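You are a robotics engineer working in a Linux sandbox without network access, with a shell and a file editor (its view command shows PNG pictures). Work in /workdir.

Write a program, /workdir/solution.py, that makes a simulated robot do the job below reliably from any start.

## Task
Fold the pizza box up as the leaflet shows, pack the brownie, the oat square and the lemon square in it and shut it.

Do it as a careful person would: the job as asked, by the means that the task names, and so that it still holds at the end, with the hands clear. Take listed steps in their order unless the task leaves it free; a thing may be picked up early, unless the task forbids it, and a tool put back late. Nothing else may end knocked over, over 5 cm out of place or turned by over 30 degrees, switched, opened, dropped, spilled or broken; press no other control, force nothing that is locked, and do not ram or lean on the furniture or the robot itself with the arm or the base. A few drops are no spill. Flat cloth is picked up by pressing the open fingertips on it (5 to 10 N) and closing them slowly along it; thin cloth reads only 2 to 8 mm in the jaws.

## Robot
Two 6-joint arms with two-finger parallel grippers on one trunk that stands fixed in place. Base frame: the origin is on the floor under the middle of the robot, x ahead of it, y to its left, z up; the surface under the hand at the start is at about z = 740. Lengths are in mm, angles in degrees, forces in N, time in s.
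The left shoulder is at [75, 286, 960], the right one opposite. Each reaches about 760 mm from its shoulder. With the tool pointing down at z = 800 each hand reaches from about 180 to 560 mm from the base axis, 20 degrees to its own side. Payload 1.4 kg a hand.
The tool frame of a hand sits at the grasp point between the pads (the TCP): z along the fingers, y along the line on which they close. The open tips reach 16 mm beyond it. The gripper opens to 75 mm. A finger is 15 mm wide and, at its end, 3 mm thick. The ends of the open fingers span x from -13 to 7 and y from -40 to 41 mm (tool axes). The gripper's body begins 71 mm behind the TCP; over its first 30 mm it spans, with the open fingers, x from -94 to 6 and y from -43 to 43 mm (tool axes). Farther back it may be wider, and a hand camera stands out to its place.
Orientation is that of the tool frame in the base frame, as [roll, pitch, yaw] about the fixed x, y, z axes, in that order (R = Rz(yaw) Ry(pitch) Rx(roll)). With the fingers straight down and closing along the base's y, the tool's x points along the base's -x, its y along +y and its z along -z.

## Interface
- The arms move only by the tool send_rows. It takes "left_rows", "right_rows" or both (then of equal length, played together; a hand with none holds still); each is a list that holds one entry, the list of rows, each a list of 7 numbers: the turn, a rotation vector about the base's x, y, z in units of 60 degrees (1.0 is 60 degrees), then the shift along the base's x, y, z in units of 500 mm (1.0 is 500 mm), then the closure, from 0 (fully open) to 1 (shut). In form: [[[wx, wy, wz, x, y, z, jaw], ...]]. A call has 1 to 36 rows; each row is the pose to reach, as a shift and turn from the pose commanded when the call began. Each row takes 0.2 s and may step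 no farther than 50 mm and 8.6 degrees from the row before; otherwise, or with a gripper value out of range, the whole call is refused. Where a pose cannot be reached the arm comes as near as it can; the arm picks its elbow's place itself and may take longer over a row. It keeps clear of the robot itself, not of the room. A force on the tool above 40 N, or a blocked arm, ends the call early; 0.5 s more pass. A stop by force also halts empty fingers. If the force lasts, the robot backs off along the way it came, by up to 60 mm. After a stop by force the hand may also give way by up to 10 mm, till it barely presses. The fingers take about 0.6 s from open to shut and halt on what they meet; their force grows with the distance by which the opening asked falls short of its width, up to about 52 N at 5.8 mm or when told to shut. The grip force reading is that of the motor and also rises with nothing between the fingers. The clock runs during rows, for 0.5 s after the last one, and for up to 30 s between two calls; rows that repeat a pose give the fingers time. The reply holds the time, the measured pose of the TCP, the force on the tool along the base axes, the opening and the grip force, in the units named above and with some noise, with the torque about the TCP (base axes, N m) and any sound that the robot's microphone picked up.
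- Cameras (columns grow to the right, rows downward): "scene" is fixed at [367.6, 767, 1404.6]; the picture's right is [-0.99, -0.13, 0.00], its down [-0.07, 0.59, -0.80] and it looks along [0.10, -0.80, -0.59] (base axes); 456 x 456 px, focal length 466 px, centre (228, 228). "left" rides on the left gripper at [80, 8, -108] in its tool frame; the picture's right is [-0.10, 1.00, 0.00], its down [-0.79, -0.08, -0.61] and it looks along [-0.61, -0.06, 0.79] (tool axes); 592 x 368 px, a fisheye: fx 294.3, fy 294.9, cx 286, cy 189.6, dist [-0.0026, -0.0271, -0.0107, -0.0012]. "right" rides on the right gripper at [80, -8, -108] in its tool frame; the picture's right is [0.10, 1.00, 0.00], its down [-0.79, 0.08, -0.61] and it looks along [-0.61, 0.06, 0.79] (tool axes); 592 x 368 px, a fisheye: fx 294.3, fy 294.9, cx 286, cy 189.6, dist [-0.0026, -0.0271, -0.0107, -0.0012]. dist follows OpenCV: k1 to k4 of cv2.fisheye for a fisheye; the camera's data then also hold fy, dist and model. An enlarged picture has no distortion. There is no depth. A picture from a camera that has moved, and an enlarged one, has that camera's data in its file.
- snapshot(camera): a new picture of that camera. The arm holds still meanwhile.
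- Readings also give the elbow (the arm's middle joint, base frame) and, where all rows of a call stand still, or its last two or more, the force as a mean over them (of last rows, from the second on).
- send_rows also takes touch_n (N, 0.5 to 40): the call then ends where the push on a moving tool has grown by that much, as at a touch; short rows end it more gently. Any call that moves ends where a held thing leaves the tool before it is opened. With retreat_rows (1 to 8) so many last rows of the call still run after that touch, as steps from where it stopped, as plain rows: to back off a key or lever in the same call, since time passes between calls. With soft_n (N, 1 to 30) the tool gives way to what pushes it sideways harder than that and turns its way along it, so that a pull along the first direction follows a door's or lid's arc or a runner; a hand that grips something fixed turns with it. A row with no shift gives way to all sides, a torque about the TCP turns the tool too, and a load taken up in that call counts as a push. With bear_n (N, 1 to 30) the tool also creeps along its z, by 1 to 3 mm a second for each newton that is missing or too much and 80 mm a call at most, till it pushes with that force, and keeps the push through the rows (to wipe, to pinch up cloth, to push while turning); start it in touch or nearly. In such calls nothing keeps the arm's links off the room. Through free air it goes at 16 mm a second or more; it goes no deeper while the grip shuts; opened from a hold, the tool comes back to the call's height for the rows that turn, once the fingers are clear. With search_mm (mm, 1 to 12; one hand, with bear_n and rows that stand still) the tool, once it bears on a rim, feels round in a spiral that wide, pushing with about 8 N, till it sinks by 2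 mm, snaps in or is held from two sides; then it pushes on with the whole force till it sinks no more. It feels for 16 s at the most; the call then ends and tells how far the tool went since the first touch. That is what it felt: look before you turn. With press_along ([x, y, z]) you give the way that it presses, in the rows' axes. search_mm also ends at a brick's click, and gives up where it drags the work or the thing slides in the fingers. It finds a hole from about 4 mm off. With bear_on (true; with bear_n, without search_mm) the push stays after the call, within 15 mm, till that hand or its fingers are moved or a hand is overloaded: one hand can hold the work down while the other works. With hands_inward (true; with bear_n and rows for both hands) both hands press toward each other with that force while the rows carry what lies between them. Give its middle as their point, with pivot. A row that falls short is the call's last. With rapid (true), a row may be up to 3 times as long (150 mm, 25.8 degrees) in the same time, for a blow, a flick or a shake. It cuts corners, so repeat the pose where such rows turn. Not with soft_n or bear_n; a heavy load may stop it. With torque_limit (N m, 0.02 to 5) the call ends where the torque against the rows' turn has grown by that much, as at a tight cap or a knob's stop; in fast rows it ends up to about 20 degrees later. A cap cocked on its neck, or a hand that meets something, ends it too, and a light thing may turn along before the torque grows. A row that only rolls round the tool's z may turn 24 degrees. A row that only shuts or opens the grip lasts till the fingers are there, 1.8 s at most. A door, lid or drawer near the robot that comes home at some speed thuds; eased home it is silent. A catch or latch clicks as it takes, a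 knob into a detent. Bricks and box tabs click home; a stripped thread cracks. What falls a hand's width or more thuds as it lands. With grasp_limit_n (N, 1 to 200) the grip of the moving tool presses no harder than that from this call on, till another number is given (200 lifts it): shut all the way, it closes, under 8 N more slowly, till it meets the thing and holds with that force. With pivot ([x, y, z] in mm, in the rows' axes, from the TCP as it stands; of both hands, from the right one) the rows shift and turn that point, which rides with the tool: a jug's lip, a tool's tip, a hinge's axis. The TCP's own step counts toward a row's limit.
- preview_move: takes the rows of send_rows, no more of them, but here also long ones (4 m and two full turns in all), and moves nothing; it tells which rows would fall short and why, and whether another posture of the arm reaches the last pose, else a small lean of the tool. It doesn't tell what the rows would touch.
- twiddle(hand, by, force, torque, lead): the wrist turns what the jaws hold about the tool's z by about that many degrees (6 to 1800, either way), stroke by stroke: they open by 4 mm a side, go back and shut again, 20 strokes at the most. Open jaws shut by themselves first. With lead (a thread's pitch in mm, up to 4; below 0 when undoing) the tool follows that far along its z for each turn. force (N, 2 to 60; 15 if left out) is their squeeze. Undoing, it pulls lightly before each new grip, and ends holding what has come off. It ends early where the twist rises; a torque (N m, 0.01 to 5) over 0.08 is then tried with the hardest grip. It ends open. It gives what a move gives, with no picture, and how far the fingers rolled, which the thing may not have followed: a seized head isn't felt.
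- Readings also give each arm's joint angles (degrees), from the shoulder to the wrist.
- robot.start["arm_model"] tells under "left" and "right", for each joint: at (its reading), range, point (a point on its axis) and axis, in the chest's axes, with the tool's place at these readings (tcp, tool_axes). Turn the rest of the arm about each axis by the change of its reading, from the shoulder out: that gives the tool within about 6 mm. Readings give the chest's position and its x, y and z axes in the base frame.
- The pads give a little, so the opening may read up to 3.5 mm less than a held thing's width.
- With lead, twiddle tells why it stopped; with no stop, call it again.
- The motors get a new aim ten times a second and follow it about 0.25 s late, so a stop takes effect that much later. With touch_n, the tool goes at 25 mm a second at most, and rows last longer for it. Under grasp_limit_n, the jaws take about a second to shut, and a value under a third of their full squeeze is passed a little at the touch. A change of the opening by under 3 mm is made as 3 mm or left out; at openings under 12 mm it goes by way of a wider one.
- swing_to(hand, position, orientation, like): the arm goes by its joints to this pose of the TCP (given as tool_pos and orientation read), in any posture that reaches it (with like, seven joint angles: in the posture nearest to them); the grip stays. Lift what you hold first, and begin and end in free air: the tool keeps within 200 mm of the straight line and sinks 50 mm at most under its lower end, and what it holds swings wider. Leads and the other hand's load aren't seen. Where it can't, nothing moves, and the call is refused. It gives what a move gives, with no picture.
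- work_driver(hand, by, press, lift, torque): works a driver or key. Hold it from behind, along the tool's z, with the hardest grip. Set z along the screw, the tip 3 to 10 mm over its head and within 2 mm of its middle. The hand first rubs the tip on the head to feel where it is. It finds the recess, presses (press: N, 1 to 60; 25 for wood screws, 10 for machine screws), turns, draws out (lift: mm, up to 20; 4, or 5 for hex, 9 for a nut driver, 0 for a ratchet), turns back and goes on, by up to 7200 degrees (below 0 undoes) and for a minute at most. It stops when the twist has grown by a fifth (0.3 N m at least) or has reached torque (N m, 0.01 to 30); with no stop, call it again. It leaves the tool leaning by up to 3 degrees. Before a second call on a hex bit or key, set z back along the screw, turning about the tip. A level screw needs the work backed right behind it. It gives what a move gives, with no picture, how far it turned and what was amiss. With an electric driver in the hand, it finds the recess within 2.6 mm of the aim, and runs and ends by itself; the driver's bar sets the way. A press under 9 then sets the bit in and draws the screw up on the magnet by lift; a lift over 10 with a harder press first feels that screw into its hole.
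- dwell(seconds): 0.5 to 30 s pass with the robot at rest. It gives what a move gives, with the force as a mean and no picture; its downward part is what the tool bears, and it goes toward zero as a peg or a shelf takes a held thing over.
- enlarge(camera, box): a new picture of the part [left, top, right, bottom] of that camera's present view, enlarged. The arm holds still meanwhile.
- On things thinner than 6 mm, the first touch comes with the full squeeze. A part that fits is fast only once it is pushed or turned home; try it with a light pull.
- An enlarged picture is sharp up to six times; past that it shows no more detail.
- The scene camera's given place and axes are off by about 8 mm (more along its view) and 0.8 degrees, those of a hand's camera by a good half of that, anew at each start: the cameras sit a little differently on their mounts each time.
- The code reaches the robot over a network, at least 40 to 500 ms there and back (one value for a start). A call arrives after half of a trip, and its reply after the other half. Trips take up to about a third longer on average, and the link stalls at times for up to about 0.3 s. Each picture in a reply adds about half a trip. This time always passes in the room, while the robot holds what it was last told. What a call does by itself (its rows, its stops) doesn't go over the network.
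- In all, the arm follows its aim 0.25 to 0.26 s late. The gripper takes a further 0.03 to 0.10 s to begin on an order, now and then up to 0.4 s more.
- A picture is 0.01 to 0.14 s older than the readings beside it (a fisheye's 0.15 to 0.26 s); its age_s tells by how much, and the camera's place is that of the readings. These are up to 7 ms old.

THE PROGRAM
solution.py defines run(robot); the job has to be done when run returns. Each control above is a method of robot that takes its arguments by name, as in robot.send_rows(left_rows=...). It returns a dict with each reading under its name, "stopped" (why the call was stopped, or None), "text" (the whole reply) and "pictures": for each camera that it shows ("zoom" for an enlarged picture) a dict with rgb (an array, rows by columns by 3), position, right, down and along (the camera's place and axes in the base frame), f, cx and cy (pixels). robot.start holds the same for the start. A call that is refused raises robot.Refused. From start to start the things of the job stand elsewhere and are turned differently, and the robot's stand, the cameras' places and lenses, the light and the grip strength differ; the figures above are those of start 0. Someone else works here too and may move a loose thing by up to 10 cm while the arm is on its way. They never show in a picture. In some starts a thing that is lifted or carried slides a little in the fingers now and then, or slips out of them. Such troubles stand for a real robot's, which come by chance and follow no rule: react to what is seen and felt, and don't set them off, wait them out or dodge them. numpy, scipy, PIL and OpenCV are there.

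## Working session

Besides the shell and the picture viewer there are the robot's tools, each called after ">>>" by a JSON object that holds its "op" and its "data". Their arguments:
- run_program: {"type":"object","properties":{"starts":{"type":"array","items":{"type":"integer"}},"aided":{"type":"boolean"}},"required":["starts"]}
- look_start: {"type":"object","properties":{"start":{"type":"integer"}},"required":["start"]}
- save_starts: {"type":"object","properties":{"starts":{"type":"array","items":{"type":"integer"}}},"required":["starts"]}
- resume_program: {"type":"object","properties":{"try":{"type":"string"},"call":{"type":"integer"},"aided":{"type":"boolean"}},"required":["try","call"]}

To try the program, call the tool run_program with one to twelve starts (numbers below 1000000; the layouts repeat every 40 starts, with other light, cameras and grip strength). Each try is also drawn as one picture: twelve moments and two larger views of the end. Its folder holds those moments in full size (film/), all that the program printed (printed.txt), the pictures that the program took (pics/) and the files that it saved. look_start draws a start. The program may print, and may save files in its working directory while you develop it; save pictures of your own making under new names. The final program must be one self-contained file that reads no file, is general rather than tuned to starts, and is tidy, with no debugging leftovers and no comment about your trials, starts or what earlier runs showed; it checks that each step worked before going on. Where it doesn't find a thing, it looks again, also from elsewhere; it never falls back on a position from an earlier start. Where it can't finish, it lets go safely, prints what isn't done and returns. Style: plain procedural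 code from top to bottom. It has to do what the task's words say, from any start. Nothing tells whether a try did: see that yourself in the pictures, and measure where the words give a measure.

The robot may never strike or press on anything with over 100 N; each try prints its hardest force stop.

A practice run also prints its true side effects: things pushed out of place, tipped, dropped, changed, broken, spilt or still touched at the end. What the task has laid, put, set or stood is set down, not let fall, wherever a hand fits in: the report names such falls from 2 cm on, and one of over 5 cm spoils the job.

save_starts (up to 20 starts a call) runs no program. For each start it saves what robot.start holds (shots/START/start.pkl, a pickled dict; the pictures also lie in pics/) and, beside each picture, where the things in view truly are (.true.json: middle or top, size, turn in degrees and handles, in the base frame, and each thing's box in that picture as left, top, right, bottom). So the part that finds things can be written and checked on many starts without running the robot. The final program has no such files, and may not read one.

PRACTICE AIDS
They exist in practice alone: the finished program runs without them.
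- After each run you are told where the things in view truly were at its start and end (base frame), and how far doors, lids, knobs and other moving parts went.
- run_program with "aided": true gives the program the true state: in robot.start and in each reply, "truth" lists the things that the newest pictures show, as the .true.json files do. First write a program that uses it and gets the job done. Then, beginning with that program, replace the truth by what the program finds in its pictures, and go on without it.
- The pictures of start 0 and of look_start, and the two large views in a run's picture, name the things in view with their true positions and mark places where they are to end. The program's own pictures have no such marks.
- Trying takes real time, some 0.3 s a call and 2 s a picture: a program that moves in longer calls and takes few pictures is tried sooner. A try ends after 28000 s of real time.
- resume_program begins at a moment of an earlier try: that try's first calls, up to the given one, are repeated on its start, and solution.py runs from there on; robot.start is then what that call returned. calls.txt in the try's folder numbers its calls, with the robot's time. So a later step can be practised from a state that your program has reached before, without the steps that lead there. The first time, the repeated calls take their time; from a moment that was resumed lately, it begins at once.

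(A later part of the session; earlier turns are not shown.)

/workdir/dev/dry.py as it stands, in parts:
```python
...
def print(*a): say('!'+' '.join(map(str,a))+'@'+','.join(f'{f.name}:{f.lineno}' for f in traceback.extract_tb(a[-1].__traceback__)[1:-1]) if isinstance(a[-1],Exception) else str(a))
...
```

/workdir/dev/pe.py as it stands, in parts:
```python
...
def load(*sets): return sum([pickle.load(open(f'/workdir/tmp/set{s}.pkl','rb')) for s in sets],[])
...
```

```bash
cd /workdir && cat src/c_see.py src/d_look.py
```

```text
# ---------------------------------------------------------------- seeing the box

def borders(outline):
    """Outward normals and offsets of the sides of a convex outline."""
    P = np.array(outline, float)
    sides = np.roll(P, -1, 0) - P
    normals = sides[:, ::-1] * [1, -1] / norm(sides)[:, None]
    normals *= np.sign(((P - P.mean(0)) * normals).sum(1))[:, None]
    return normals, (normals * P).sum(1)


BORDERS = {name: borders(panel[3]) for name, panel in PANELS.items()}


def outside(name, P):
    return (P[..., :2] @ BORDERS[name][0].T - BORDERS[name][1]).max(-1)


def rim(name):
    """Points round a panel: x, y, the way out and the kind of edge (0 crease, 1 cut, 2 slot)."""
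    P, rows = np.array(PANELS[name][3], float), []
    for a, b, out in zip(P, np.roll(P, -1, 0), BORDERS[name][0]):
        for p in np.linspace(a, b, int(norm(b - a) / 5) + 2)[1:-1]:
            if not (p[1] < -178 and 21 < abs(p[0]) < 62):
                rows.append([*p, *out, min(outside(other, p + out) for other in PANELS) > 0])
    if name == 'floor':
        rows += [[s * x, y, 0, out, 2] for s in SIDE for x in range(27, 57, 5) for y, out in ((-72.1, -1), (-76.6, 1))]
    return np.array(rows, float)


RIMS = {name: rim(name) for name in PANELS}


def descendants(names):
    found = list(names)
    for name, panel in PANELS.items():
        if panel[0] in found and name not in found:
            found.append(name)
    return found


def colours(picture):
    """The smoothed picture, and the logarithms of red over green, blue over green and green."""
    rgb = cv2.GaussianBlur(picture['rgb'].astype('f4'), (0, 0), 0.8) + 6
    L = np.log(cv2.GaussianBlur(rgb, (0, 0), 0.9))
    return rgb, L - L[..., 1:2] * np.array([1, 0, 1], 'f4')


def table_colour(picture):
    """How a camera sees the table, which is the greenest thing in a picture of it."""
    tint = colours(picture)[1].reshape(-1, 3)
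    tint = tint[(tint[:, 1] > 3.6) & (abs(tint[:, 0] - tint[:, 2]) < 0.6)]
    grey = tint[:, 0] + tint[:, 2]
    return np.median(tint[grey < np.percentile(grey, 6) + 0.08], 0)


def view_of(hand, picture):
    """A hand camera's picture, balanced on the green of the table, with the state of the arms."""
    (rgb, tint), balance, q = colours(picture), S['balance'][hand], read_joints(hand)
    red, light, blue = np.moveaxis(tint - balance, 2, 0)
    p, R = forward(hand, q, AS_READ)
    U, _, V = np.linalg.svd(np.array([picture['right'], picture['down'], picture['along']]).T)
    return dict(hand=hand, lens={k: picture[k] for k in ('f', 'fy', 'cx', 'cy', 'dist')},
                mount=((picture['position'] - p) @ R, R.T @ U @ V), q=q, lag=S[hand]['sent'] - q, tau=weight_torques(hand, q),
                arms=np.array([balls(h, true_joints(h), opening(h)) for h in (hand, OTHER[hand])]),
                warmth=(rgb[..., 0] * np.exp(-balance[0]) - 0.85 * rgb[..., 1]) * np.exp(-balance[1]),
                shade=np.log(rgb[..., 0]), tint=np.dstack([red, blue, light]),
                table=((red + blue < 0.09) & (abs(red - blue) < 0.4) & (red < 0.17) & (light > -1.4)).astype('f4'),
                card=((red > 0.22) & (blue < -0.04)).astype('f4'))


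def camera(view, errors=None):
    """Where the camera truly was, and its axes."""
    hand, (c, C) = view['hand'], view['mount']
    errors = S['errors'][hand] if errors is None else errors
    p, R = forward(hand, view['q'] + misreading(hand, view['q'], view['lag'], errors, view['tau']), errors)
    return p + R @ (c + errors[4, :3]), R @ rot(np.radians(errors[4, 3:])) @ C


def project(lens, eye, P):
    d = (P - eye[0]) @ eye[1]
    r = np.hypot(d[..., 0], d[..., 1]) + 1e-9
    t = np.minimum(np.arctan2(r, d[..., 2]), 1.3)
    scale = t * np.polyval([*lens['dist'][::-1], 1], t * t) / r
    return d[..., :2] * scale[..., None] * [lens['f'], lens['fy']] + [lens['cx'] - 0.5, lens['cy'] - 0.5]


def sample(image, U):
    return map_coordinates(image, [U[..., 1], U[..., 0]], order=1, mode='nearest')


def in_picture(U):
    return (abs(U[..., 1] - 184) < 179) & (np.hypot(U[..., 0] - 286, U[..., 1] - 190) < 280)


def behind_chest(eye, P):
    at = np.clip((857 - P[..., 2]) / np.maximum(eye[..., 2] - P[..., 2], 1), 0, 1)
    return np.minimum(P[..., 0], P[..., 0] + at * (eye[..., 0] - P[..., 0])) < 163


def behind_arms(arms, eye, P):
    """Which points the robot hides from the eye."""
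    C, radii = arms.reshape(-1, 3) - eye, np.tile(RADII, len(arms)) + 4
    C, radii = C[norm(C) > 62], radii[norm(C) > 62]
    far = norm(P - eye)[:, None]
    along = (P - eye) / far @ C.T
    hit = ((C * C).sum(1) - along ** 2 < radii ** 2) & (along > 0) & (along < far + radii)
    return hit.any(1) | behind_chest(eye, P)


def card_ahead(frames, eye, P, margin):
    """How far before each point its line of sight first meets a panel (very negative: it meets none)."""
    first = np.full(len(P), -1e4)
    for name, (R, t) in frames.items():
        a, d = (eye - t) @ R, (P - eye) @ R
        s = (1.5 - a[2]) / (d[:, 2] + 1e-9)
        hit = (s > 0) & (outside(name, a + s[:, None] * d) < margin)
        first = np.where(hit, np.maximum(first, (1 - s) * norm(d)), first)
    return first


def edges(view, eye, place, angles, names):
    """The edges of some panels that the camera can see, and where they should be in its picture."""
    frames, spot, parts = panel_frames(angles), (eye[0] - place[0]) @ place[1], []
    for name in names:
        (R, t), E = frames[name], RIMS[name]
        local = (spot - t) @ R
        face, out = np.sign(local[2] - 1.5), np.c_[E[:, 2:4], np.zeros(len(E))]
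        blunt = (E[:, 4] == 1) & (((local[:2] - E[:, :2]) * E[:, 2:4]).sum(1) > 0) & (R[2, 2] < 0.8)
        flat = np.c_[E[:, :2], np.where(blunt, 1.5, 1.5 + 1.5 * face)]
        across = np.cross(np.cross(UP, out), flat - local)
        across *= (np.sign((across * (out - 0.15 * face * UP)).sum(1)) / (norm(across) + 1e-9))[:, None]
        parts.append((np.full(len(E), list(PANELS).index(name)), flat, E[:, 4], flat @ R.T + t, across @ R.T, blunt))
    panel, flat, kind, P, across, blunt = (np.concatenate(column) for column in zip(*parts))
    world = P @ place[1].T + place[0]
    U = project(view['lens'], eye, world)
    normal = project(view['lens'], eye, world + across @ place[1].T) - U
    drop = -card_ahead(frames, spot, P + 5 * across, 0)
    skyline = (drop > 9e3) | (kind == 2)
    seen = (in_picture(U) & ~behind_arms(view['arms'], eye[0], world) & (skyline | blunt | (drop > 14))
            & (card_ahead(frames, spot, P - 0.5 * across, 2) < np.where(kind == 2, 5, 16)))
    below = P + (P - spot) * (3 - P[:, 2:]) / (P[:, 2:] - spot[2])
    found = dict(panel=panel, flat=flat, kind=kind, U=U, normal=normal / (norm(normal)[:, None] + 1e-9), skyline=skyline,
                 blunt=blunt, at_slot=(abs(abs(below[:, 0]) - 41.5) < 21) & (abs(below[:, 1] + 74.3) < 6))
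    return {key: value[seen] for key, value in found.items()}


def profiles(image, E, steps):
    return sample(image, E['U'][:, None] + E['normal'][:, None] * steps[:, None])


def snap(view, E, reach):
    """Keep the edge points where the card ends within so many pixels, and move them there."""
    steps = np.arange(-reach - 1.25, reach + 1.3, 0.25)
    v, beyond = profiles(view['warmth'], E, steps), profiles(view['card'], E, steps[5:-5] + 3.5) * (E['kind'][:, None] < 2)
    drop = (v[:, :-10] - v[:, 10:]) / (v[:, :-10] + v[:, 10:] + 0.5)
    k = ((v[:, :-10] - v[:, 10:]) * (drop > 0.06) * (1 - 0.85 * beyond) * (1 - 0.3 * abs(steps[5:-5]) / reach)).argmax(1)
    good = E['skyline'] & (k > 0) & (k < drop.shape[1] - 1)
    moved = dict(E, U=E['U'] + E['normal'] * steps[5:-5][k][:, None])
    return {key: value[good] for key, value in moved.items()}


def misfit(view, eye, place, frames, E):
    R, t = (np.array(column)[E['panel']] for column in zip(*frames.values()))
    U = project(view['lens'], eye, (times(R, E['flat']) + t) @ place[1].T + place[0])
    return ((U - E['U']) * E['normal']).sum(1)


def fit(view, place, angles, names, hinges=(), slack=1, reaches=(14, 7, 4, 2.5, 2.5), shift=30):
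    """Bring the box, and some of its hinges, onto its skyline in a picture. Also gives the edge points that agree."""
    eye, x = camera(view), np.zeros(6 + len(hinges))
    spread = np.r_[shift, shift, slack, 0.15 * slack, 0.15 * slack, shift / 4, [5] * len(hinges)]

    def state(x):
        return ((place[0] + x[:3], rot(np.radians(x[3:6])) @ place[1]),
                dict(angles, **{name: angles[name] + change for name, change in zip(hinges, x[6:])}))

    def residuals(x):
        moved, bent = state(x)
        d = misfit(view, eye, moved, panel_frames(bent), E) / scale
        return np.r_[d / np.sqrt(1 + d * d / 2) * np.where(E['kind'] > 0, 0.5, 0.25), x / spread]

    for reach in reaches:
        expected = edges(view, eye, *state(x), names)
        E, scale = snap(view, expected, reach), reach / 3.5
        x = least_squares(residuals, x, x_scale=spread, max_nfev=8).x
    place, angles = state(x)
    close = abs(misfit(view, eye, place, panel_frames(angles), E)) < 1.3
    return place, angles, {key: value[close] for key, value in E.items()}, close.sum() / (expected['skyline'].sum() + 20)


def search(views, place, angles, names, far, turned):
    """The pose near `place` at which the box best covers the card in the pictures and leaves the table free."""
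    frames = panel_frames(angles)
    inner = card_points(angles, [name for name in PANELS if name not in names])[::11]
    ring = np.mgrid[-170:171:16, -230:370:16, 0:1].reshape(3, -1).T.astype(float)
    gap = cKDTree(card_points(angles)[:, :2]).query(ring[:, :2])[0]
    ring, parts = ring[(gap > 8) & (gap < 40)], []
    for view in views:
        eye = camera(view)
        free = ring[card_ahead(frames, (eye[0] - place[0]) @ place[1], ring, 5) < -9e3]
        vote = view['card'] - view['table']
        parts += [(view['lens'], eye, inner, vote), (view['lens'], eye, free, -vote)]
    best = spot_of(place)
    for step, spin, steps, spins in ((18, 6, int(far / 18), int(turned / 6)), (6, 2, 2, 2)):
        tries = best + np.mgrid[-steps:steps + 1, -steps:steps + 1, -spins:spins + 1].reshape(3, -1).T * [step, step, spin]
        R, score = inverse(turn(UP, tries[:, 2])), 0
        for lens, eye, P, vote in parts:
            U = project(lens, eye, P @ R + np.c_[tries[:, :2], np.full(len(tries), TABLE)][:, None])
            column, row = np.clip(U[..., 0], 0, 591).astype(int), np.clip(U[..., 1], 0, 367).astype(int)
            score = score + (vote[row, column] * in_picture(U)).sum(1)
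        best = tries[score.argmax()]
    return placed(*best)


def backdrop(view, angles, names):
    """The points of the table, in the box frame, that no other panels hide, and how much each looks like card rather than table."""
    eye, P = camera(view), np.mgrid[-300:301:7, -300:440:7, 0:1].reshape(3, -1).T
    U, others = project(view['lens'], eye, from_box(P)), {n: f for n, f in panel_frames(angles).items() if n not in names}
    free = in_picture(U) & (card_ahead(others, to_box(eye[0]), P, 2) < -9e3)
    return P[free], sample(0.1 * view['card'] - 0.3 * view['table'], U[free])


def evidence(view, angles, names, ground):
    """How well the picture bears out some panels at these angles: they cover card, end against the table or stand out from card."""
    eye, steps, (P, votes) = camera(view), np.arange(-3, 3.1, 1.5), ground
    E = edges(view, eye, S['place'], angles, names)
    warmth, jump = profiles(view['warmth'], E, steps), abs(np.diff(profiles(view['shade'], E, steps))).max(1)
    inner, outer = warmth[:, :2].mean(1), warmth[:, -2:].mean(1)
    ends = np.clip(np.maximum((inner - outer) / (inner + 0.1) / 0.45, jump / 0.6), 0, 1) - 0.6
    marks = (np.clip((jump - 0.025) / np.where(E['blunt'], 0.13, 0.06), 0, 1) - 0.42) * np.where(E['blunt'], 1, 0.7) * ~E['at_slot']
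    crowd = np.exp(-norm(E['U'][:, None] - E['U']) ** 2 / 18).sum(1)
    own = {name: frame for name, frame in panel_frames(angles).items() if name in names}
    return (np.where(E['skyline'], ends, marks) / crowd).sum() + votes[card_ahead(own, to_box(eye[0]), P, 0) > -9e3].sum()


def settle(view, choices):
    """Choose how the hinges stand, with the box at its supposed place, and fit it all to the picture."""
    angles = dict(S['angles'])
    for options in choices:
        names = descendants(options[0])
        ground = backdrop(view, angles, names)
        angles.update(max(options, key=lambda option: evidence(view, dict(angles, **option), names, ground)))
    if angles['inner wall'] == LATCHED['inner wall']:
        angles.update(LATCHED)
    hinges = [name for name, panel in PANELS.items() if angles[name] != LATCHED.get(name)
              and (angles[name] > 5 or angles.get(panel[0], 0) > 60)]
    place, angles, _, quality = fit(view, S['place'], angles, PANELS, hinges, 1, (4, 2.5, 2.5))
    return quality, placed(*spot_of(place)), angles


def locate(view, choices=()):
    """Find the box in a picture: how surely, its place and its angles. Each choice lists ways in which hinges may stand."""
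    doubtful = descendants([name for options in choices for name in options[0]])
    known, before, results = [name for name in PANELS if name not in doubtful], S['place'], []
    for far, names in product((False, True), (known, PANELS)[:1 + bool(doubtful)]):
        start = search([view], before, S['angles'], names, 130, 36) if far else before
        S['place'] = fit(view, start, S['angles'], names)[0]
        results.append(settle(view, choices))
        if results[-1][0] > 0.7:
            break
    S['place'] = before
    return best_of(results)


def calibrate(views):
    """Fit the arms' errors and the blank's pose to the edge points found in pictures of the flat blank."""
    frames, start = panel_frames({}), spot_of(S['place'])
    free = ERROR_SPREAD > 0

    def state(x):
        errors = {hand: ERRORS.copy() for hand in HANDS}
        for hand, part in zip(HANDS, np.split(x[3:], 2)):
            errors[hand][free] += part * ERROR_SPREAD[free]
        return placed(*(start + 20 * x[:3])), errors

    def residuals(x):
        place, errors = state(x)
        d = [misfit(view, camera(view, errors[view['hand']]), place, frames, view['edges']) for view in views]
        astray = [(forward(hand, Q_USUAL + misreading(hand, Q_USUAL, errors=errors[hand]), errors[hand])[0]
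                   - forward(hand, Q_USUAL, AS_READ)[0]) / 4 for hand in HANDS]
        return np.concatenate([x] + astray + [v * np.sqrt(16 / len(v) / (1 + np.mean(v * v) / 9) ** 0.5) for v in d])

    return state(least_squares(residuals, np.zeros(3 + 2 * free.sum()), max_nfev=12).x)


# ---------------------------------------------------------------- looking round

LEANS = np.array([turn(UP, a) @ turn(Y_AXIS, lean) @ turn(UP, spin - a) @ DOWN for lean in (0, 15, 28, 40, 50)
                  for a in (range(0, 360, 30) if lean else [0]) for spin in range(0, 360, 30)])
GAZE = np.array([-0.37, 0, 0.929])  # in the tool frame: the middle of what the camera sees past the fingers
GRID = np.dstack([*(np.mgrid[:MAP_SHAPE[0], :MAP_SHAPE[1]] * CELL + MAP_CORNER[:, None, None]), np.full(MAP_SHAPE, TABLE)])


def snapshot(hand):
    return view_of(hand, call('snapshot', camera=hand)['pictures'][hand])


def viewpoints(hand, target, distance, points):
    """Safe poses that aim the camera at a target: joint angles, the camera's direction from there and which points it sees."""
    lens, (c, C) = S['cameras'][hand]
    eye = target - distance * LEANS @ GAZE
    Q, margin = backward(hand, eye - LEANS @ c, LEANS)
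    R, eye, Q = LEANS[margin > 5], eye[margin > 5], Q[margin > 5]
    B = balls(hand, Q, 75)
    safe = np.min([room(B), off_card(B), off_body(hand, aimed_balls(hand, Q, 75)), apart(B, arm_now(OTHER[hand])) - 12], 0) > 18
    R, eye, Q = R[safe], eye[safe, None], Q[safe]
    U = project(lens, (eye, R @ C), points)
    across, row = abs(U[..., 0] - 286), U[..., 1]
    free = (row < 145) | ((across < 55) & (row < 265)) | (across > row - 60)
    return Q, -R @ GAZE, in_picture(U) & free & ~behind_chest(eye, points)


def go_and_see(hand, q):
    p, R = forward(hand, q)
    travel(hand, pose(p + R @ TIP, R, 75), wait=2)
    return snapshot(hand)


def rim_points(names):
    frames = panel_frames(S['angles'])
    return from_box(np.vstack([np.c_[RIMS[name][::2, :2], 0 * RIMS[name][::2, 0]] @ frames[name][0].T + frames[name][1]
                               for name in names]))


def slanted(slant, bearings=range(0, 360, 30)):
    """Directions so far off the upright."""
    return turn(UP, bearings) @ [sind(slant), 0, cosd(slant)]


def off_by(directions, wanted):
    return np.degrees(np.arccos(np.minimum(directions @ np.transpose(wanted), 1))).min(1)


def look(choices=(), directions=(UP,)):
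    """Find the box anew, best from one of these directions in its frame; from elsewhere too, if the picture is not clear."""
    names, tried = descendants([name for options in choices for name in options[0]]) or ['floor'], []
    hand = min(HANDS, key=lambda hand: norm(fingertips(hand) - S['place'][0]))
    for n in range(8):
        hand = OTHER[hand] if n in (2, 4, 6) else hand
        attempt(park, OTHER[hand])
        wanted = rim_points(names)
        points, target = np.vstack([wanted, rim_points(PANELS)]), (wanted.min(0) + wanted.max(0)) / 2
        Q, origins, seen = (np.concatenate(part) for part in zip(
            *[viewpoints(hand, target, distance + 25 * n, points) for distance in (250, 310)]))
        if not len(Q):
            continue
        score = (seen[:, :len(wanted)].mean(1) + 0.6 * seen[:, len(wanted):].mean(1)
                 - 0.014 * off_by(origins @ S['place'][1], directions) - 0.12 * abs(Q - S[hand]['aim']).max(1)
                 - sum(norm(Q - q) < 0.6 for q in tried))
        tried.append(Q[score.argmax()])
        try:
            quality, place, angles = locate(go_and_see(hand, tried[-1]), choices)
        except Setback:
            recover()
            continue
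        if quality > 0.5:
            moved = norm(place[0] - S['place'][0]) > 45
            S['place'], S['angles'] = place, angles
            if not moved:
                return
    raise Unfinished('the box cannot be seen')


def glance(hand):
    """Check from where the hand is that the box still lies where it did. An alarm is raised once for each place."""
    place, _, agreeing, quality = fit(snapshot(hand), S['place'], S['angles'], PANELS, reaches=(6, 3, 2.5), shift=2)
    if quality < 0.25 and len(agreeing['U']) / max(quality, 1e-3) > 70 and norm(S['place'][0] - S['alarm']) > 7:
        S['alarm'] = S['place'][0]
        raise Setback('the box has moved')
    if quality > 0.5:
        S['place'] = placed(*spot_of(place))


def approach(hand, waypoint):
    travel(hand, on_box([waypoint])[0], wait=1)
    glance(hand)


def distances(taken):
    return cv2.distanceTransform((~taken).astype('u1'), cv2.DIST_L2, 5) * CELL


def under_box(margin):
    return cKDTree(from_box(card_points(S['angles']))[:, :2]).query(
        GRID[..., :2], distance_upper_bound=margin)[0] < margin


def map_table(views):
    """Map the table's front edge and what stands on it: low to the right of the box, higher to the left and behind."""
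    seen, green, P = np.zeros(MAP_SHAPE), np.zeros(MAP_SHAPE), GRID.reshape(-1, 3)
    for view in views:
        eye = camera(view)
        U = project(view['lens'], eye, P)
        visible = in_picture(U) & (norm(P - eye[0]) < 750)
        visible[visible] = ~behind_arms(view['arms'], eye[0], P[visible])
        seen += visible.reshape(MAP_SHAPE)
        green += (visible & (sample(view['table'] * (view['tint'][..., 2] > -0.6), U) > 0.7)).reshape(MAP_SHAPE)
    green = binary_opening(green > 0.4 * seen, np.ones((4, 4)))
    x, y = GRID[..., 0], GRID[..., 1] - S['place'][0][1]
    columns = green.any(0) & (abs(y[0]) < 420)
    S['edge'] = np.percentile(x[green.argmax(0), 0][columns], 30)
    taken = binary_opening(~green & ~under_box(11) & (x > S['edge'] + 25), np.ones((4, 4)))
    S['things'] = [(distances(taken), 772), (distances(taken & (y > 0)), 845),
                   (distances(taken & (y > 60) & (x > S['edge'] + 390)), 940), (distances(taken & (x > S['edge'] + 520)), 1000)]


def survey_poses(hand, dice):
    """Poses, as unlike each other as can be, from which the camera sees much of the flat blank."""
    points, options = rim_points(PANELS), []
    for _ in range(8):
        target = from_box([dice.uniform(-60, 60) - 25 * SIGN[hand], dice.uniform(-70, 230), 0])
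        Q, origins, seen = viewpoints(hand, target, dice.uniform(230, 330), points)
        options.append(Q[(seen.mean(1) > 0.5) & (off_by(origins, [UP]) < 48)])
    options, chosen, route = np.vstack(options), [S[hand]['aim']], [S[hand]['aim']]
    for _ in range(10):
        chosen.append(options[norm((options[:, None] - chosen) * [2, 2, 2, 1, 1.3, 0.8]).min(1).argmax()])
    chosen = chosen[1:]
    while chosen:
        route.append(chosen.pop(int(abs(np.array(chosen) - route[-1]).max(1).argmin())))
    return route[1:]


def match_blank(view, far, slack):
    place = search([view], S['place'], S['angles'], PANELS, far, 0.4 * far) if far else S['place']
    _, _, view['edges'], view['quality'] = fit(view, place, S['angles'], PANELS, slack=slack, reaches=(20, 12, 7, 4, 2.5))


def survey():
    """Find the flat blank, calibrate both arms on pictures of it and map the table."""
    pictures = S['robot'].start['pictures']
    S['balance'] = {hand: table_colour(pictures[hand]) for hand in HANDS}
    views = [view_of(hand, pictures[hand]) for hand in HANDS]
    S['cameras'] = {view['hand']: (view['lens'], view['mount']) for view in views}
    dice = np.random.default_rng(0)
    for _ in range(3):
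        S['place'] = search(views[-4:], S['place'], S['angles'], PANELS, 200, 60)
        unknown = ~under_box(45)
        S['things'] = [(distances(unknown & (GRID[..., 1] < S['place'][0][1])), 790),
                       (distances(unknown & (GRID[..., 1] > S['place'][0][1])), 850),
                       (distances(unknown & (GRID[..., 0] > np.where(GRID[..., 1] > S['place'][0][1], 520, 660))), 1000)]
        views = []
        for hand in HANDS:
            attempt(park, OTHER[hand])
            for q in survey_poses(hand, dice):
                attempt(lambda: views.append(go_and_see(hand, q)))
        attempt(lambda: views.append(go_and_see('right', backward('right', np.array([370, -200, 985]), DOWN)[0])))
        for far, slack in ((54, 20), (0, 5)):
            for view in views:
                match_blank(view, far, slack)
            good = [view for view in views if view['quality'] > 0.55]
            S['place'], S['errors'] = calibrate(good)
        sound = [view['hand'] for view in good if np.std(misfit(
            view, camera(view), S['place'], panel_frames({}), view['edges'])) < 2.5]
        if min(sound.count(hand) for hand in HANDS) >= 8:
            for hand in HANDS:
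                S[hand]['aim'] = true_joints(hand)
            map_table(views)
            return
        S['errors'] = {hand: ERRORS for hand in HANDS}
    raise Unfinished('the flat box cannot be found')
```

```bash
cd /workdir && cat src/z_dev.py dev/mk.sh tmp/main.py dev/dry.py dev/sum2.py dev/det.sh
```

```text
# ---- dev only
import pickle,time,traceback
np.set_printoptions(precision=1,suppress=True,linewidth=170)
TMAX=9999;LOG=[];OUT=[];TRUTH={};RESUME=None;FIX=True;SEEN={};VIEWS=[];FIRST=0;LAST=99;NOW=[0];MARK=[]
def say(*a):
    OUT.append(' '.join(str(x) for x in a));open('out.txt','a').write(OUT[-1]+'\n')
def print(*a): say(len(LOG),'PRINT',*a)
def note(r):
    TRUTH.update({t['name'].replace('pizza box ',''):t for t in r.get('truth',[])})
class Spy:
    def __init__(s,r): s.r=r;s.start=r.start;s.Refused=r.Refused
    def __getattr__(s,n):
        def f(**k):
            if LOG and LOG[-1][2] is None: LOG[-1][2]=state()
            r=getattr(s.r,n)(**k);q=dict(r)
            if r.get('pictures'): q['pictures']={c:dict(p,rgb=cv2.imencode('.png',p['rgb'])[1]) for c,p in r['pictures'].items()}
            LOG.append([n,q,None]);note(r)
            lines=[l for l in r['text'].split('\n') if l and not l.startswith(('left_','right_','chest','time','left joints','right joints','stops so'))]
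            if n in('send_rows','swing_to') and lines: say('!!',len(LOG),' '.join(lines)[:170])
            return r
        return f
def state(): return dict({k:(type(v)(v) if isinstance(v,(dict,list)) else v) for k,v in S.items() if k not in('robot','things','reply')},step=NOW[0])
def true_angles(): return {n:t['now'] for n,t in TRUTH.items() if 'now' in t}
def ab(n): return ''.join(w[0] for w in n.split())
def tr():
    b=TRUTH.get('pizza box')
    if not b: return ''
    return f"{b['centre'][0]:.0f},{b['centre'][1]:.0f},{b['yaw']:.0f}"+(f" t{b['tilt']:.0f} " if b.get('tilt') else ' ')+' '.join(ab(n)+f"{a:.0f}" for n,a in sorted(true_angles().items()) if (abs(a-SEEN.get(n,0))>1.5) and not SEEN.update({n:a}))
fm=lambda v:','.join(f'{x:.0f}' for x in v)
def rep(tag,*hs):
    t=''
    for h in hs:
        p,R=forward(h,true_joints(h));g,GR=forward(h,S[h]['aim']);off=S[h]['off'];BR=S['place'][1]
        t+=f" {h[0]} {fm(to_box(g+GR@off))} e{fm((p+R@off-g-GR@off)@BR)} F{fm(pushing(h)@BR)} w{opening(h):.1f}"
    say(len(LOG),str(tag)+t,'|',tr())
def true_spot():
    b=TRUTH['pizza box'];return np.array([*b['centre'][:2],b['yaw']])+S.get('gauge',0)
def wrap(name):
    def deco(f):
        old=globals()[name];globals()[name]=lambda *a,**k:f(old,*a,**k)
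    return deco
@wrap('follow')
def _(old,*a,**k):
    if LOG: LOG[-1][2]=state()
    old(*a,**k)
@wrap('move_hands')
def _(old,ways,*a,**k):
    old(ways,*a,**k);rep('  .',*ways)
@wrap('snapshot')
def _(old,hand):
    v=old(hand);v['call']=len(LOG);return v
@wrap('locate')
def _(old,view,choices=()):
    VIEWS.append(dict(kind='locate',call=view['call'],state=state(),choices=choices,truth=dict(TRUTH)))
    q,place,angles=old(view,choices)
    if not TRUTH: say(len(LOG),'look',view['hand'][0],f'q{q:.2f}',fm(spot_of(place)),' '.join(f'{ab(n)}{angles[n]:.0f}' for o in choices for n in o[0]));return q,place,angles
    d=spot_of(place)-true_spot();T=true_angles();asked=[n for o in choices for n in o[0]]
    bad=norm(d[:2])>7 or abs(d[2])>3 or q<=.5 or any(abs(angles[n]-T.get(n,0))>(5 if n not in('wall top','inner wall') else 12) for n in asked)
    say(len(LOG),'look'+' BAD'*int(bad),view['hand'][0],f'q{q:.2f} d{fm(d)}',' '.join(f'{ab(n)}{angles[n]:.0f}/{T.get(n,0):.0f}' for n in PANELS if n in asked or abs(angles[n]-T.get(n,0))>5),'|',tr())
    if FIX:
        if bad: place,q=placed(*true_spot()),1
        angles={n:T.get(n,0) if bad or abs(a-T.get(n,0))>6 else a for n,a in angles.items()}
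        if T.get('inner wall',0)>80 and T.get('wall top',0)>74 and T['front wall']>86: angles.update(LATCHED)
    return q,place,angles
@wrap('glance')
def _(old,hand):
    before=S['place'];st=None
    try: old(hand);verdict='ok'
    except Setback as e:
        if 'moved' not in str(e): raise
        verdict='moved'
    VIEWS.append(dict(kind='glance',call=len(LOG),state=dict(state(),place=before),truth=dict(TRUTH)))
    if not TRUTH: 
        say(len(LOG),'glance',hand[0],verdict,fm(spot_of(S['place'])-spot_of(before)))
    else:
        d=spot_of(S['place'])-true_spot();say(len(LOG),'glance',hand[0],verdict,'before',fm(spot_of(before)-true_spot()),'after',fm(d))
        if FIX:
            if norm(spot_of(before)-true_spot())<14 and norm(d)>7: S['place']=before
            verdict='moved' if norm(spot_of(before)-true_spot())>14 else 'ok'
    if verdict=='moved': raise Setback('the box has moved')
@wrap('map_table')
def _(old,views):
    old(views)
    if TRUTH: S['gauge']=spot_of(S['place'])-true_spot()
    say(len(LOG),'survey',[int(100*v['quality']) for v in views],'gauge',S.get('gauge'),'edge',S['edge'],TRUTH.get('carbon cartridge',{}).get('centre',[0])[0]-164,fm(spot_of(S['place'])))
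    cv2.imwrite('map.png',np.dstack([np.clip(d*4,0,255) for d,_ in S['things'][:3]]).astype('u1')[::-1,::-1])
@wrap('arrange')
def _(old,ideal,planner,*a):
    t=time.process_time();sc=[]
    def pl(*a):
        p=planner(*a);sc.append(p[0]);return p
    if LOG: MARK.append(len(LOG))
    if S['reply']['time']>TMAX: raise Unfinished('dev time limit')
    say(len(LOG),'=>',planner.__name__,*[x for x in a if isinstance(x,(str,int))])
    p=old(ideal,pl,*a);say(len(LOG),'planned',p[0] if isinstance(p[0],str) else 'both',f'score {sc[-1]:.0f} n{len(sc)} cpu{time.process_time()-t:.0f} t{S["reply"]["time"]:.0f}',fm(spot_of(S['place'])));return p
@wrap('drag')
def _(old,target):
    say(len(LOG),'drag',fm(spot_of(S['place'])),'->',fm(target));old(target)
@wrap('cakes_in')
def _(old,views,middle,radius,heights):
    F=old(views,middle,radius,heights);VIEWS.append(dict(kind='cakes',calls=[v['call'] for v in views],args=(middle,radius,heights),state=state(),truth=dict(TRUTH)))
    say(len(LOG),'cakes',len(views),*[fm([*p,y]) for p,y in F],'| true',*[fm([*TRUTH[n]['centre'][:2],TRUTH[n]['foot_top_z'][1],TRUTH[n]['yaw']%90]) for n in CAKE_BLUES if n in TRUTH]);return F
GOON=()
def main():
    for n,(name,step) in enumerate(STEPS):
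        if FIRST<=n<=LAST:
            NOW[0]=n;say(len(LOG),'=====',name,f'cpu{time.process_time():.0f}')
            try: step()
            except Unfinished as e:
                if n not in GOON or 'time limit' in str(e): raise
                say(len(LOG),'Unfinished:',e);S['bad']=1
            dump()
            if n==4 and S.get('bad'): break
    recover()
    for hand in HANDS: attempt(park,hand)
def stamp(r): return (r['time'],tuple(r['left_tool_pos']),tuple(r['right_tool_pos'])) if 'time' in r else r.get('stamp') or tuple(np.r_[[np.r_[p['position'],p['along']] for p in r.get('pictures',{}).values()]].ravel().round(4))
def dump():
    pickle.dump([stamp(x[1]) for x in LOG],open('times.pkl','wb'))
    if LOG: LOG[-1][2]=state()
    pickle.dump(LOG,open('log.pkl','wb'));pickle.dump(VIEWS,open('views.pkl','wb'))
    pickle.dump({k:v for k,v in S.items() if k!='robot'},open('state.pkl','wb'))
def run(robot):
    global FIRST,RESUME
    open('out.txt','w').close()
    S.update(robot=Spy(robot), reply=robot.start, errors={hand: ERRORS for hand in HANDS}, things=[],clicks=0,margin=6,angles={name: 0 for name in PANELS}, place=placed(360, 130, -90),alarm=0)
    if robot.start.get('time',1)>0:
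        import glob,os
        for d in sorted(glob.glob('/workdir/runs/*/times.pkl'))[::-1]:
            hit=[i+1 for i,k in enumerate(pickle.load(open(d,'rb'))) if k==stamp(robot.start)]
            if hit: RESUME=(d.split('/')[-2],hit[0]);break
        say('resume',RESUME)
    if RESUME:
        d=f'/workdir/runs/{RESUME[0]}/';L=pickle.load(open(d+'log.pkl','rb'))[:RESUME[1]];S.update(pickle.load(open(d+'state.pkl','rb')))
        for t,r,st in L:
            LOG.append([t,dict({k:v for k,v in r.items() if k!='pictures'},stamp=stamp(r)),st]);note(r)
            if 'left_tool_pos' in r: S['reply']=r
        S.update(st);FIRST=FIRST or S.pop('step')
    else:
        note(robot.start)
        for hand in HANDS: take_over(hand,75)
    try: main()
    except Exception as e: say(traceback.format_exc()[-700:])
    finally: say(len(LOG),'end',f't{S["reply"]["time"]:.0f} cpu{time.process_time():.0f}',tr());dump()
#!/bin/bash
cd /workdir; cat src/[a-y]_*.py src/z_dev.py tmp/main.py > solution.py
LAST=7;TMAX=2200;GOON=(3,);FIX=False
#!/usr/bin/env python3
# dry run of the whole job on layouts with an ideal robot: dry.py [-v] [first-last steps] layouts...
import os,sys,glob,pickle,time,traceback
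os.environ['OMP_NUM_THREADS']=os.environ['OPENBLAS_NUM_THREADS']='1'
exec(''.join(open(f).read() for f in sorted(glob.glob('/workdir/src/[a-y]_*.py'))))
LAY=pickle.load(open('/workdir/tmp/lay.pkl','rb'));args=sys.argv[1:];V='-v' in args;args=[a for a in args if a!='-v']
fm=lambda v:','.join(f'{x:.0f}' for x in v)
def wrap(name):
    def deco(f):
        old=globals()[name];globals()[name]=lambda *a,**k:f(old,*a,**k)
    return deco
OUT=[];T=[0];TAG=['']
def say(x): OUT.append(x)
def send(jobs,**k):
    for h,rows in jobs.items(): S[h].update(sent=rows[-1,:6],w=rows[-1,6]);T[0]+=(1+.2*len(rows))/len(jobs)
def true_joints(h): return S[h]['aim']
def fingertips(h): p,R=forward(h,S[h]['aim']);return p+R@TIP
def bend_strip(h,arc): arc and work(h,arc)
def pushing(h): return np.zeros(3)
def opening(h): return dict(tip_tray=2.5,roll_over=9,sweep_lid=9,holding_cake=41,drag=2.5,ratchet=38).get(sys._getframe(1).f_code.co_name,S[h]['w'])
@wrap('follow')
def _(old,jobs,*a,**k):
    for h,(Q,W,push) in jobs.items():
        B=balls(h,Q,np.array(W,float));a_=apart(B,arm_now(OTHER[h])).min();r=min(room(B).min(),off_body(h,aimed_balls(h,Q,np.array(W,float),push)).min())
        who=[f.name for f in traceback.extract_stack()[2:] if f.name not in('_','<lambda>','attempt','move','work','move_hands')][-2:]
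        if a_<12 or r<0: say(f"?{'.'.join(who)}:{h[0]} room{r:.0f} apart{a_:.0f}")
    old(jobs,*a,**k)
def snapshot(h): T[0]+=1
def locate(v,choices): return 1,S['place'],S['angles']
def glance(h): pass
def print(*a): say('!'+' '.join(map(str,a))+'@'+','.join(f'{f.name}:{f.lineno}' for f in traceback.extract_tb(a[-1].__traceback__)[1:-1]) if isinstance(a[-1],Exception) else str(a))
def recover(): pass
def swing_true(h): pass
@wrap('ratchet')
def _(old,h,g,*a): old(h,g,*a);S['angles'][TAG[0]]=44 if 'wing' not in TAG[0] else 10 if a[0]<5 else 55
@wrap('stroke')
def _(old,h,g,a,b,*c): old(h,g,a,b,*c);S["angles"][TAG[0]]=.6*(b-16.5)
@wrap('sweep_ear')
def _(old,sx,sy,*a): old(sx,sy,*a);S['angles'][ear_name(sx,sy)]=87
@wrap('tip_tray')
def _(old,*a): old(*a);S['angles']['front wall']=15
@wrap('roll_over')
def _(old,*a): old(*a);S["angles"].update(LATCHED);S['clicks']+=2;S["clicks"]+=2
@wrap('drag')
def _(old,t): old(t);say('drag>'+fm(spot_of(S['place'])))
@wrap('arrange')
def _(old,ideal,planner,*a):
    if a and isinstance(a[0],str): TAG[0]=a[0]
    sc=[]
    def pl(*a):
        p=planner(*a);sc.append(p[0]);return p
    try: p=old(ideal,pl,*a)
    except Unfinished: say(f'{planner.__name__} best {max(sc):.0f} of {len(sc)}');raise
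    sc.append(max(sc) if len(sc)>=60 else sc[-1])
    if V or len(sc)>5 or sc[-1]<10: say(f"{planner.__name__[5:]}{'' if not a or isinstance(a[0],tuple) else a}:{p[0][0] if isinstance(p[0],str) else 'b'}{sc[-1]:.0f}/n{len(sc)}")
    return p
@wrap('swing_lid')
def _(old,*a): old(*a);S['angles'].update({'back wall':87,'lid':71})
def cakes_in(v,m,r,h):
    C=sorted([(np.array([*L[n]['centre'][:2],771.]),L[n]['yaw']) for n in('brownie','oat square','lemon square')],key=lambda c:norm(c[0]-S['place'][0]))
    return [(from_box([*p,22]),0) for p in S['packed']] if r==110 else C[len(S['packed']):]
def world():
    b=L['pizza box'];S['place']=placed(*b['centre'][:2],b['yaw']);x,y=GRID[...,0],GRID[...,1]
    if 'carbon cartridge' in L: c=np.array(L['carbon cartridge']['centre'][:2])
    else:
        n,k=[(n,k) for n,k in(('mineral cartridge',85),('sediment cartridge',170)) if n in L][0];c=np.array(L[n]['centre'][:2])-[k,0]
    S['edge']=e=c[0]-164;C=np.array([L[n]['centre'][:2] for n in('brownie','oat square','lemon square')]);u=np.linalg.svd(C-C.mean(0))[2][0];d=GRID[...,:2]-C.mean(0)
    board=(abs(d@u)<138)&(abs(d@[-u[1],u[0]])<58);cart=np.min([np.hypot(x-c[0]-k,y-c[1]) for k in(0,85,170)],0)<21
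    tall=((x>e+560)&(y<c[1]-290))|((x>e+390)&(abs(y-c[1])<50))
    S['things']=[(distances(board|cart|tall),772),(distances(cart|tall),845),(distances(tall),940),(distances(tall&(x>e+520)),1000)]
first,last=map(int,args.pop(0).split('-')) if '-' in args[0] else (1,9)
for s in map(int,args):
    L=LAY[s];st=pickle.load(open(f'/workdir/shots/{s}/start.pkl','rb'));OUT.clear();T[0]=0;t0=time.process_time()
    class Rb: Refused=KeyError
    S.clear();S.update(robot=Rb,reply=st,errors={h:ERRORS for h in HANDS},margin=6,clicks=0,angles={n:0 for n in PANELS})
    for h in HANDS: take_over(h,75)
    S['balance']={h:table_colour(st['pictures'][h]) for h in HANDS};S['cameras']={h:(v['lens'],v['mount']) for h in HANDS for v in[view_of(h,st['pictures'][h])]};world();say(f"[{s}] {fm(spot_of(S['place']))} e{S['edge']:.0f}")
    if first>1: S['angles'].update({'left side':84,'right side':84})
    if first>2: S['angles'].update({n:87 for n in PANELS if 'ear' in n})
    if first>3: S['angles'].update(LATCHED)
    if first>4: S['angles'].update({'lid flap':93,'left lid wing':55,'right lid wing':55})
    if first>5: S['angles'].update({'back wall':36,'lid':11})
    try:
        for n,(name,step) in enumerate(STEPS):
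            if first<=n<=last: say(f'|{n}');step()
    except Unfinished as e: say('UNFINISHED '+str(e))
    except Exception: say(traceback.format_exc()[-250:])
    sys.stdout.write(' '.join(OUT)+f' t{T[0]:.0f} cpu{time.process_time()-t0:.0f}\n');sys.stdout.flush()
#!/usr/bin/env python3
# very compact: sum2.py RUN first-last [starts]
import sys,glob,re
a,b=map(int,sys.argv[2].split('-'))
for d in sorted(glob.glob('/workdir/runs/%s_*'%sys.argv[1])):
    if sys.argv[3:] and d.split('start')[1] not in sys.argv[3:]: continue
    o=['['+d.split('_')[-1][5:]+']'];step=-1;names='finding,folding the s,folding the e,locking,creasing,raising,packing,shutting'.split(',')
    for l in open(d+'/out.txt'):
        w=l.split()
        if len(w)<2 or w[1]=='.': continue
        if w[1]=='=====':
            step=[i for i,n in enumerate(names) if n in l][0]
            if a<=step<=b: o.append(f'|{step}@{w[0]}')
        if not a<=step<=b: continue
        if w[1]=='planned': o.append(w[0]+w[2][0]+('' if float(w[4])>10 else '('+w[4]+')'))
        elif w[1]=='drag': o.append('D')
        elif w[1]=='look':
            p=re.findall(r' ([a-z]+)(-?\d+)(?:/(-?\d+))?',' '+' '.join(x for x in l.split('|')[0].split()[3:] if x[0] not in 'qd'))
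            o.append(('BAD'+w[4][2:]+w[5] if 'BAD' in l else '')+('{'+','.join(n+(c if c and abs(int(c)-int(e))<5 else e+('/'+c if c else '')) for n,e,c in p)+'}' if p else ''))
        elif w[1]=='glance':
            if w[3]!='ok': o.append('MOVED')
        elif w[1]=='PRINT': o.append(w[0]+'!'+('40N' if 'force on' in l else ' '.join(w[3:12])))
        elif w[0]=='!!':
            if 'click' in l: o.append('click'*l.count('click'))
        elif w[1]=='end': o.append(' '.join(w[:4]))
        elif 'Error' in l or 'Unfinished:' in l: o.append(l.strip()[-70:])
    print(' '.join(x for x in o if x))
#!/bin/bash
# det.sh RUN_startN a b
awk -v a=$2 -v b=$3 '{n=($1=="!!")?$2:$1} n>=a&&n<=b' /workdir/runs/$1/out.txt | grep -v -E "glance . ok|=>|PRINT" | sed 's/  \. / /; s/(the readings are.*//' | cut -c1-${4:-130}
```

```bash
cd /workdir && (timeout 200 python3 dev/dry.py -v 5-7 13 0 2>&1 | cut -c1-1500 > tmp/o1.txt &) ; timeout 200 python3 dev/dry.py -v 1-4 13 5 2>&1 | cut -c1-1800; sleep 5; cat tmp/o1.txt; diff <(sed -n '/^def plan_cake/,/^def holding/p' tmp/src_ctx15a/f_pack.py) <(sed -n '/^def plan_cake/,/^def holding/p' src/f_pack.py)
```

```text
[13] 309,126,-96 e125 |1 drag>360,126,-96 flap('left side', 48, True):l24/n3 flap('left side', 48, True):l24/n2 flap('left side', 48, True):l24/n2 flap('left side', 48, True):l24/n2 flap('right side', 48, True):l15/n2 flap('right side', 48, True):l15/n2 flap('right side', 48, True):l15/n2 flap('right side', 48, True):l15/n2 |2 drag>365,141,-99 drag>350,126,-99 drag>365,141,-99 drag>350,81,-87 ear(-1, -1):l1/n301 drag>380,171,-99 ear(1, -1):r12/n41 drag>350,130,-99 ear(-1, 1):l24/n6 ear(1, 1):r20/n2 |3 drag>400,145,-90 tip:l28/n4 roll:r20/n2 |4 drag>255,145,-90 flap('lid flap', 51, True):l19/n4 flap('lid flap', 51, True):l19/n2 flap('lid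 flap', 51, True):l19/n2 flap('lid flap', 51, True):l19/n2 flap('lid flap', 51, True):l19/n2 flap('lid flap', 51, True):l19/n2 drag>240,190,-90 flap('right lid wing', 32, False):l14/n19 flap('right lid wing', 51, False):l14/n2 drag>255,175,-102 flap('left lid wing', 32, False):l20/n12 flap('left lid wing', 51, False):l14/n2 t1003 cpu88
[5] 356,114,-95 e225 |1 flap('left side', 48, True):l24/n2 flap('left side', 48, True):l24/n2 flap('left side', 48, True):l24/n2 flap('left side', 48, True):l24/n2 flap('right side', 48, True):l24/n2 flap('right side', 48, True):l24/n2 flap('right side', 48, True):l24/n2 flap('right side', 48, True):l24/n2 |2 drag>415,114,-99 ear(-1, -1):l19/n9 drag>430,114,-99 ear(1, -1):r16/n20 ear(-1, 1):l34/n2 drag>400,129,-99 ear(1, 1):r23/n6 |3 tip:l29/n2 drag>400,129,-90 roll:r20/n4 |4 drag>255,145,-90 flap('lid flap', 51, True):l19/n6 flap('lid flap', 51, True):l19/n2 flap('lid flap', 51, True):l19/n2 flap('lid flap', 51, True):l19/n2 flap('lid flap', 51, True):l19/n2 flap('lid flap', 51, True):l19/n2 drag>240,190,-90 flap('right lid wing', 32, False):l14/n23 flap('right lid wing', 51, False):l14/n2 drag>255,160,-90 flap('left lid wing', 32, False):l20/n6 flap('left lid wing', 51, False):l14/n2 t933 cpu38
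[13] 309,126,-96 e125 |5 drag>365,126,-90 raise:r22/n4 |6 cake:l29/n2 ?pack_cakes.pack_cake:l room-6 apart162 ?pack_cakes.pack_cake:l room-6 apart171 cake:r26/n2 ?pack_cakes.pack_cake:r room-6 apart388 ?pack_cakes.pack_cake:r room-6 apart417 drag>365,111,-90 drag>365,126,-90 drag>365,111,-90 drag>365,126,-90 drag>365,111,-90 plan_cake best -38 of 301 UNFINISHED the arms do not reach the box t209 cpu56
[0] 409,74,-52 e275 |5 drag>390,89,-90 raise:r23/n12 |6 cake:r28/n2 ?pack_cakes.pack_cake:r room-6 apart519 ?pack_cakes.pack_cake:r room-6 apart521 cake:r28/n2 ?pack_cakes.pack_cake:r room-6 apart517 ?pack_cakes.pack_cake:r room-6 apart517 cake:r26/n2 ?pack_cakes.pack_cake:r room-6 apart518 ?pack_cakes.pack_cake:r room-6 apart518 |7 drag>425,104,-90 wings:b17/n6 press:l26/n2 t279 cpu7
10c10
<                     pose([*spot, 73], level, 0), pose([*spot, z + 10], level, 0), pose([*spot, z], level, 0, n=3)]
---
>                     pose([*spot, 73], level, 0), pose([*spot, z], level, 0)]
```

```bash
cd /workdir && cat dev/env.py | head -40; python3 - <<'E'
import pickle,numpy as np
L=pickle.load(open('tmp/lay.pkl','rb'))
for s in range(40):
    l=L[s];b=l['pizza box'];print(s,np.round(b['centre'][:2]).astype(int),int(b['yaw']),[ (tuple(np.round(l[n]['centre'][:2]).astype(int).tolist()),int(l[n]['yaw']%90)) for n in('brownie','oat square','lemon square')])
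E
```

```text
import pickle,glob,sys,time,numpy as np
exec(''.join(open(f).read() for f in sorted(glob.glob('/workdir/src/[a-y]_*.py'))))
np.set_printoptions(precision=1,suppress=True,linewidth=170)
fm=lambda v:','.join(f'{x:.0f}' for x in v)
def ab(n): return ''.join(w[0] for w in n.split())
def rundir(n): return (glob.glob('/workdir/runs/'+n) or sorted(glob.glob('/workdir/runs/%s*'%n)))[-1]
def loadrun(n): return pickle.load(open(rundir(n)+'/log.pkl','rb'))
def pic_view(LOG,n):
    """view of the snapshot that was call n"""
    r=LOG[n-1][1];h=list(r['pictures'])[0];p=dict(r['pictures'][h]);p['rgb']=cv2.imdecode(p['rgb'],1)
    S['reply']=[x[1] for x in LOG[:n] if 'left_tool_pos' in x[1]][-1];v=view_of(h,p);v['rgb']=p['rgb'];return v
def truth_of(r): return {t['name'].replace('pizza box ',''):t for t in r.get('truth',[])}
def openrun(run):
    """log and recorded views of a run, with S set up"""
    d=rundir(run);L=pickle.load(open(d+'/log.pkl','rb'));V=pickle.load(open(d+'/views.pkl','rb'))
    S.clear();S.update(pickle.load(open(d+'/state.pkl','rb')))
    if 'balance' not in S:
        st=pickle.load(open('/workdir/shots/%s/start.pkl'%d.split('start')[1],'rb'));S['balance']={h:table_colour(st['pictures'][h]) for h in HANDS}
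    return L,V
def view_at(L,n):
    st=L[n-1][2]
    if st: S.update({k:v for k,v in st.items() if k in HANDS or k=='errors'})
    return pic_view(L,n)
0 [409  74] -52 [((450, -248), 21), ((536, -222), 11), ((622, -196), 20)]
1 [383 165] -89 [((553, -256), 12), ((540, -167), 2), ((527, -78), 11)]
2 [385 136] -58 [((510, -57), 31), ((551, -138), 21), ((593, -218), 30)]
3 [342 179] -86 [((588, -155), 32), ((547, -75), 22), ((505, 5), 31)]
4 [369 217] -87 [((572, -66), 42), ((502, -122), 32), ((431, -178), 41)]
5 [356 114] -95 [((549, -105), 63), ((503, -183), 53), ((458, -260), 62)]
6 [326 218] -101 [((481, -153), 46), ((420, -86), 36), ((359, -20), 45)]
7 [330 112] -57 [((413, -107), 50), ((478, -169), 40), ((542, -232), 49)]
8 [405 111] -84 [((446, -175), 38), ((521, -125), 28), ((596, -75), 37)]
9 [440 198] -76 [((303, -113), 35), ((380, -67), 25), ((457, -21), 34)]
10 [360 176] -114 [((458, -213), 53), ((390, -154), 43), ((322, -96), 52)]
11 [385 216] -100 [((564, -192), 27), ((528, -109), 17), ((492, -27), 26)]
12 [458  67] -74 [((513, -157), 81), ((493, -245), 71), ((473, -332), 80)]
13 [309 126] -96 [((392, -90), 1), ((302, -86), 81), ((212, -82), 0)]
14 [330 206] -62 [((436, -30), 67), ((516, -71), 57), ((596, -112), 66)]
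15 [402  86] -104 [((443, -268), 6), ((533, -264), 86), ((623, -261), 5)]
16 [381 128] -97 [((486, -119), 28), ((404, -155), 18), ((321, -192), 27)]
17 [313 240] -108 [((542, -64), 67), ((501, -144), 57), ((460, -224), 66)]
18 [446 228] -88 [((457, -174), 70), ((494, -92), 60), ((531, -10), 69)]
19 [318 107] -108 [((317, -175), 9), ((407, -168), 89), ((497, -161), 8)]
20 [339 153] -100 [((657, -79), 53), ((599, -147), 43), ((540, -216), 52)]
21 [422 178] -94 [((511, -44), 14), ((526, -132), 4), ((540, -221), 13)]
22 [295   7] -78 [((380, -223), 81), ((360, -310), 71), ((341, -398), 80)]
23 [390 170] -94 [((367, -88), 5), ((367, -178), 85), ((368, -268), 4)]
24 [378  63] -122 [((414, -251), 76), ((329, -223), 66), ((243, -195), 75)]
25 [349  78] -112 [((298, -280), 44), ((367, -222), 34), ((436, -164), 43)]
26 [379  68] -85 [((440, -284), 50), ((502, -219), 40), ((565, -154), 49)]
27 [269 170] -92 [((481, -10), 75), ((451, -95), 65), ((421, -180), 74)]
28 [328 209] -110 [((530, -147), 74), ((445, -116), 64), ((360, -86), 73)]
29 [326  95] -100 [((335, -342), 80), ((357, -255), 70), ((379, -168), 79)]
30 [335  48] -83 [((357, -258), 40), ((430, -205), 30), ((503, -152), 39)]
31 [345 261] -98 [((495, 29), 50), ((559, -33), 40), ((624, -96), 49)]
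32 [380 149] -76 [((389, -215), 41), ((335, -143), 31), ((282, -70), 40)]
33 [437 148] -97 [((607, -60), 66), ((564, -139), 56), ((522, -219), 65)]
34 [347  99] -90 [((446, -125), 81), ((426, -213), 71), ((407, -301), 80)]
35 [308  80] -92 [((305, -133), 41), ((360, -205), 31), ((415, -276), 40)]
36 [371 230] -98 [((592, -175), 42), ((536, -104), 32), ((481, -33), 41)]
37 [324  88] -127 [((525, -261), 64), ((448, -215), 54), ((370, -170), 63)]
38 [420 211] -76 [((557, -205), 18), ((535, -118), 8), ((512, -31), 17)]
39 [373 243] -79 [((371, -44), 3), ((461, -45), 83), ((551, -46), 2)]
```

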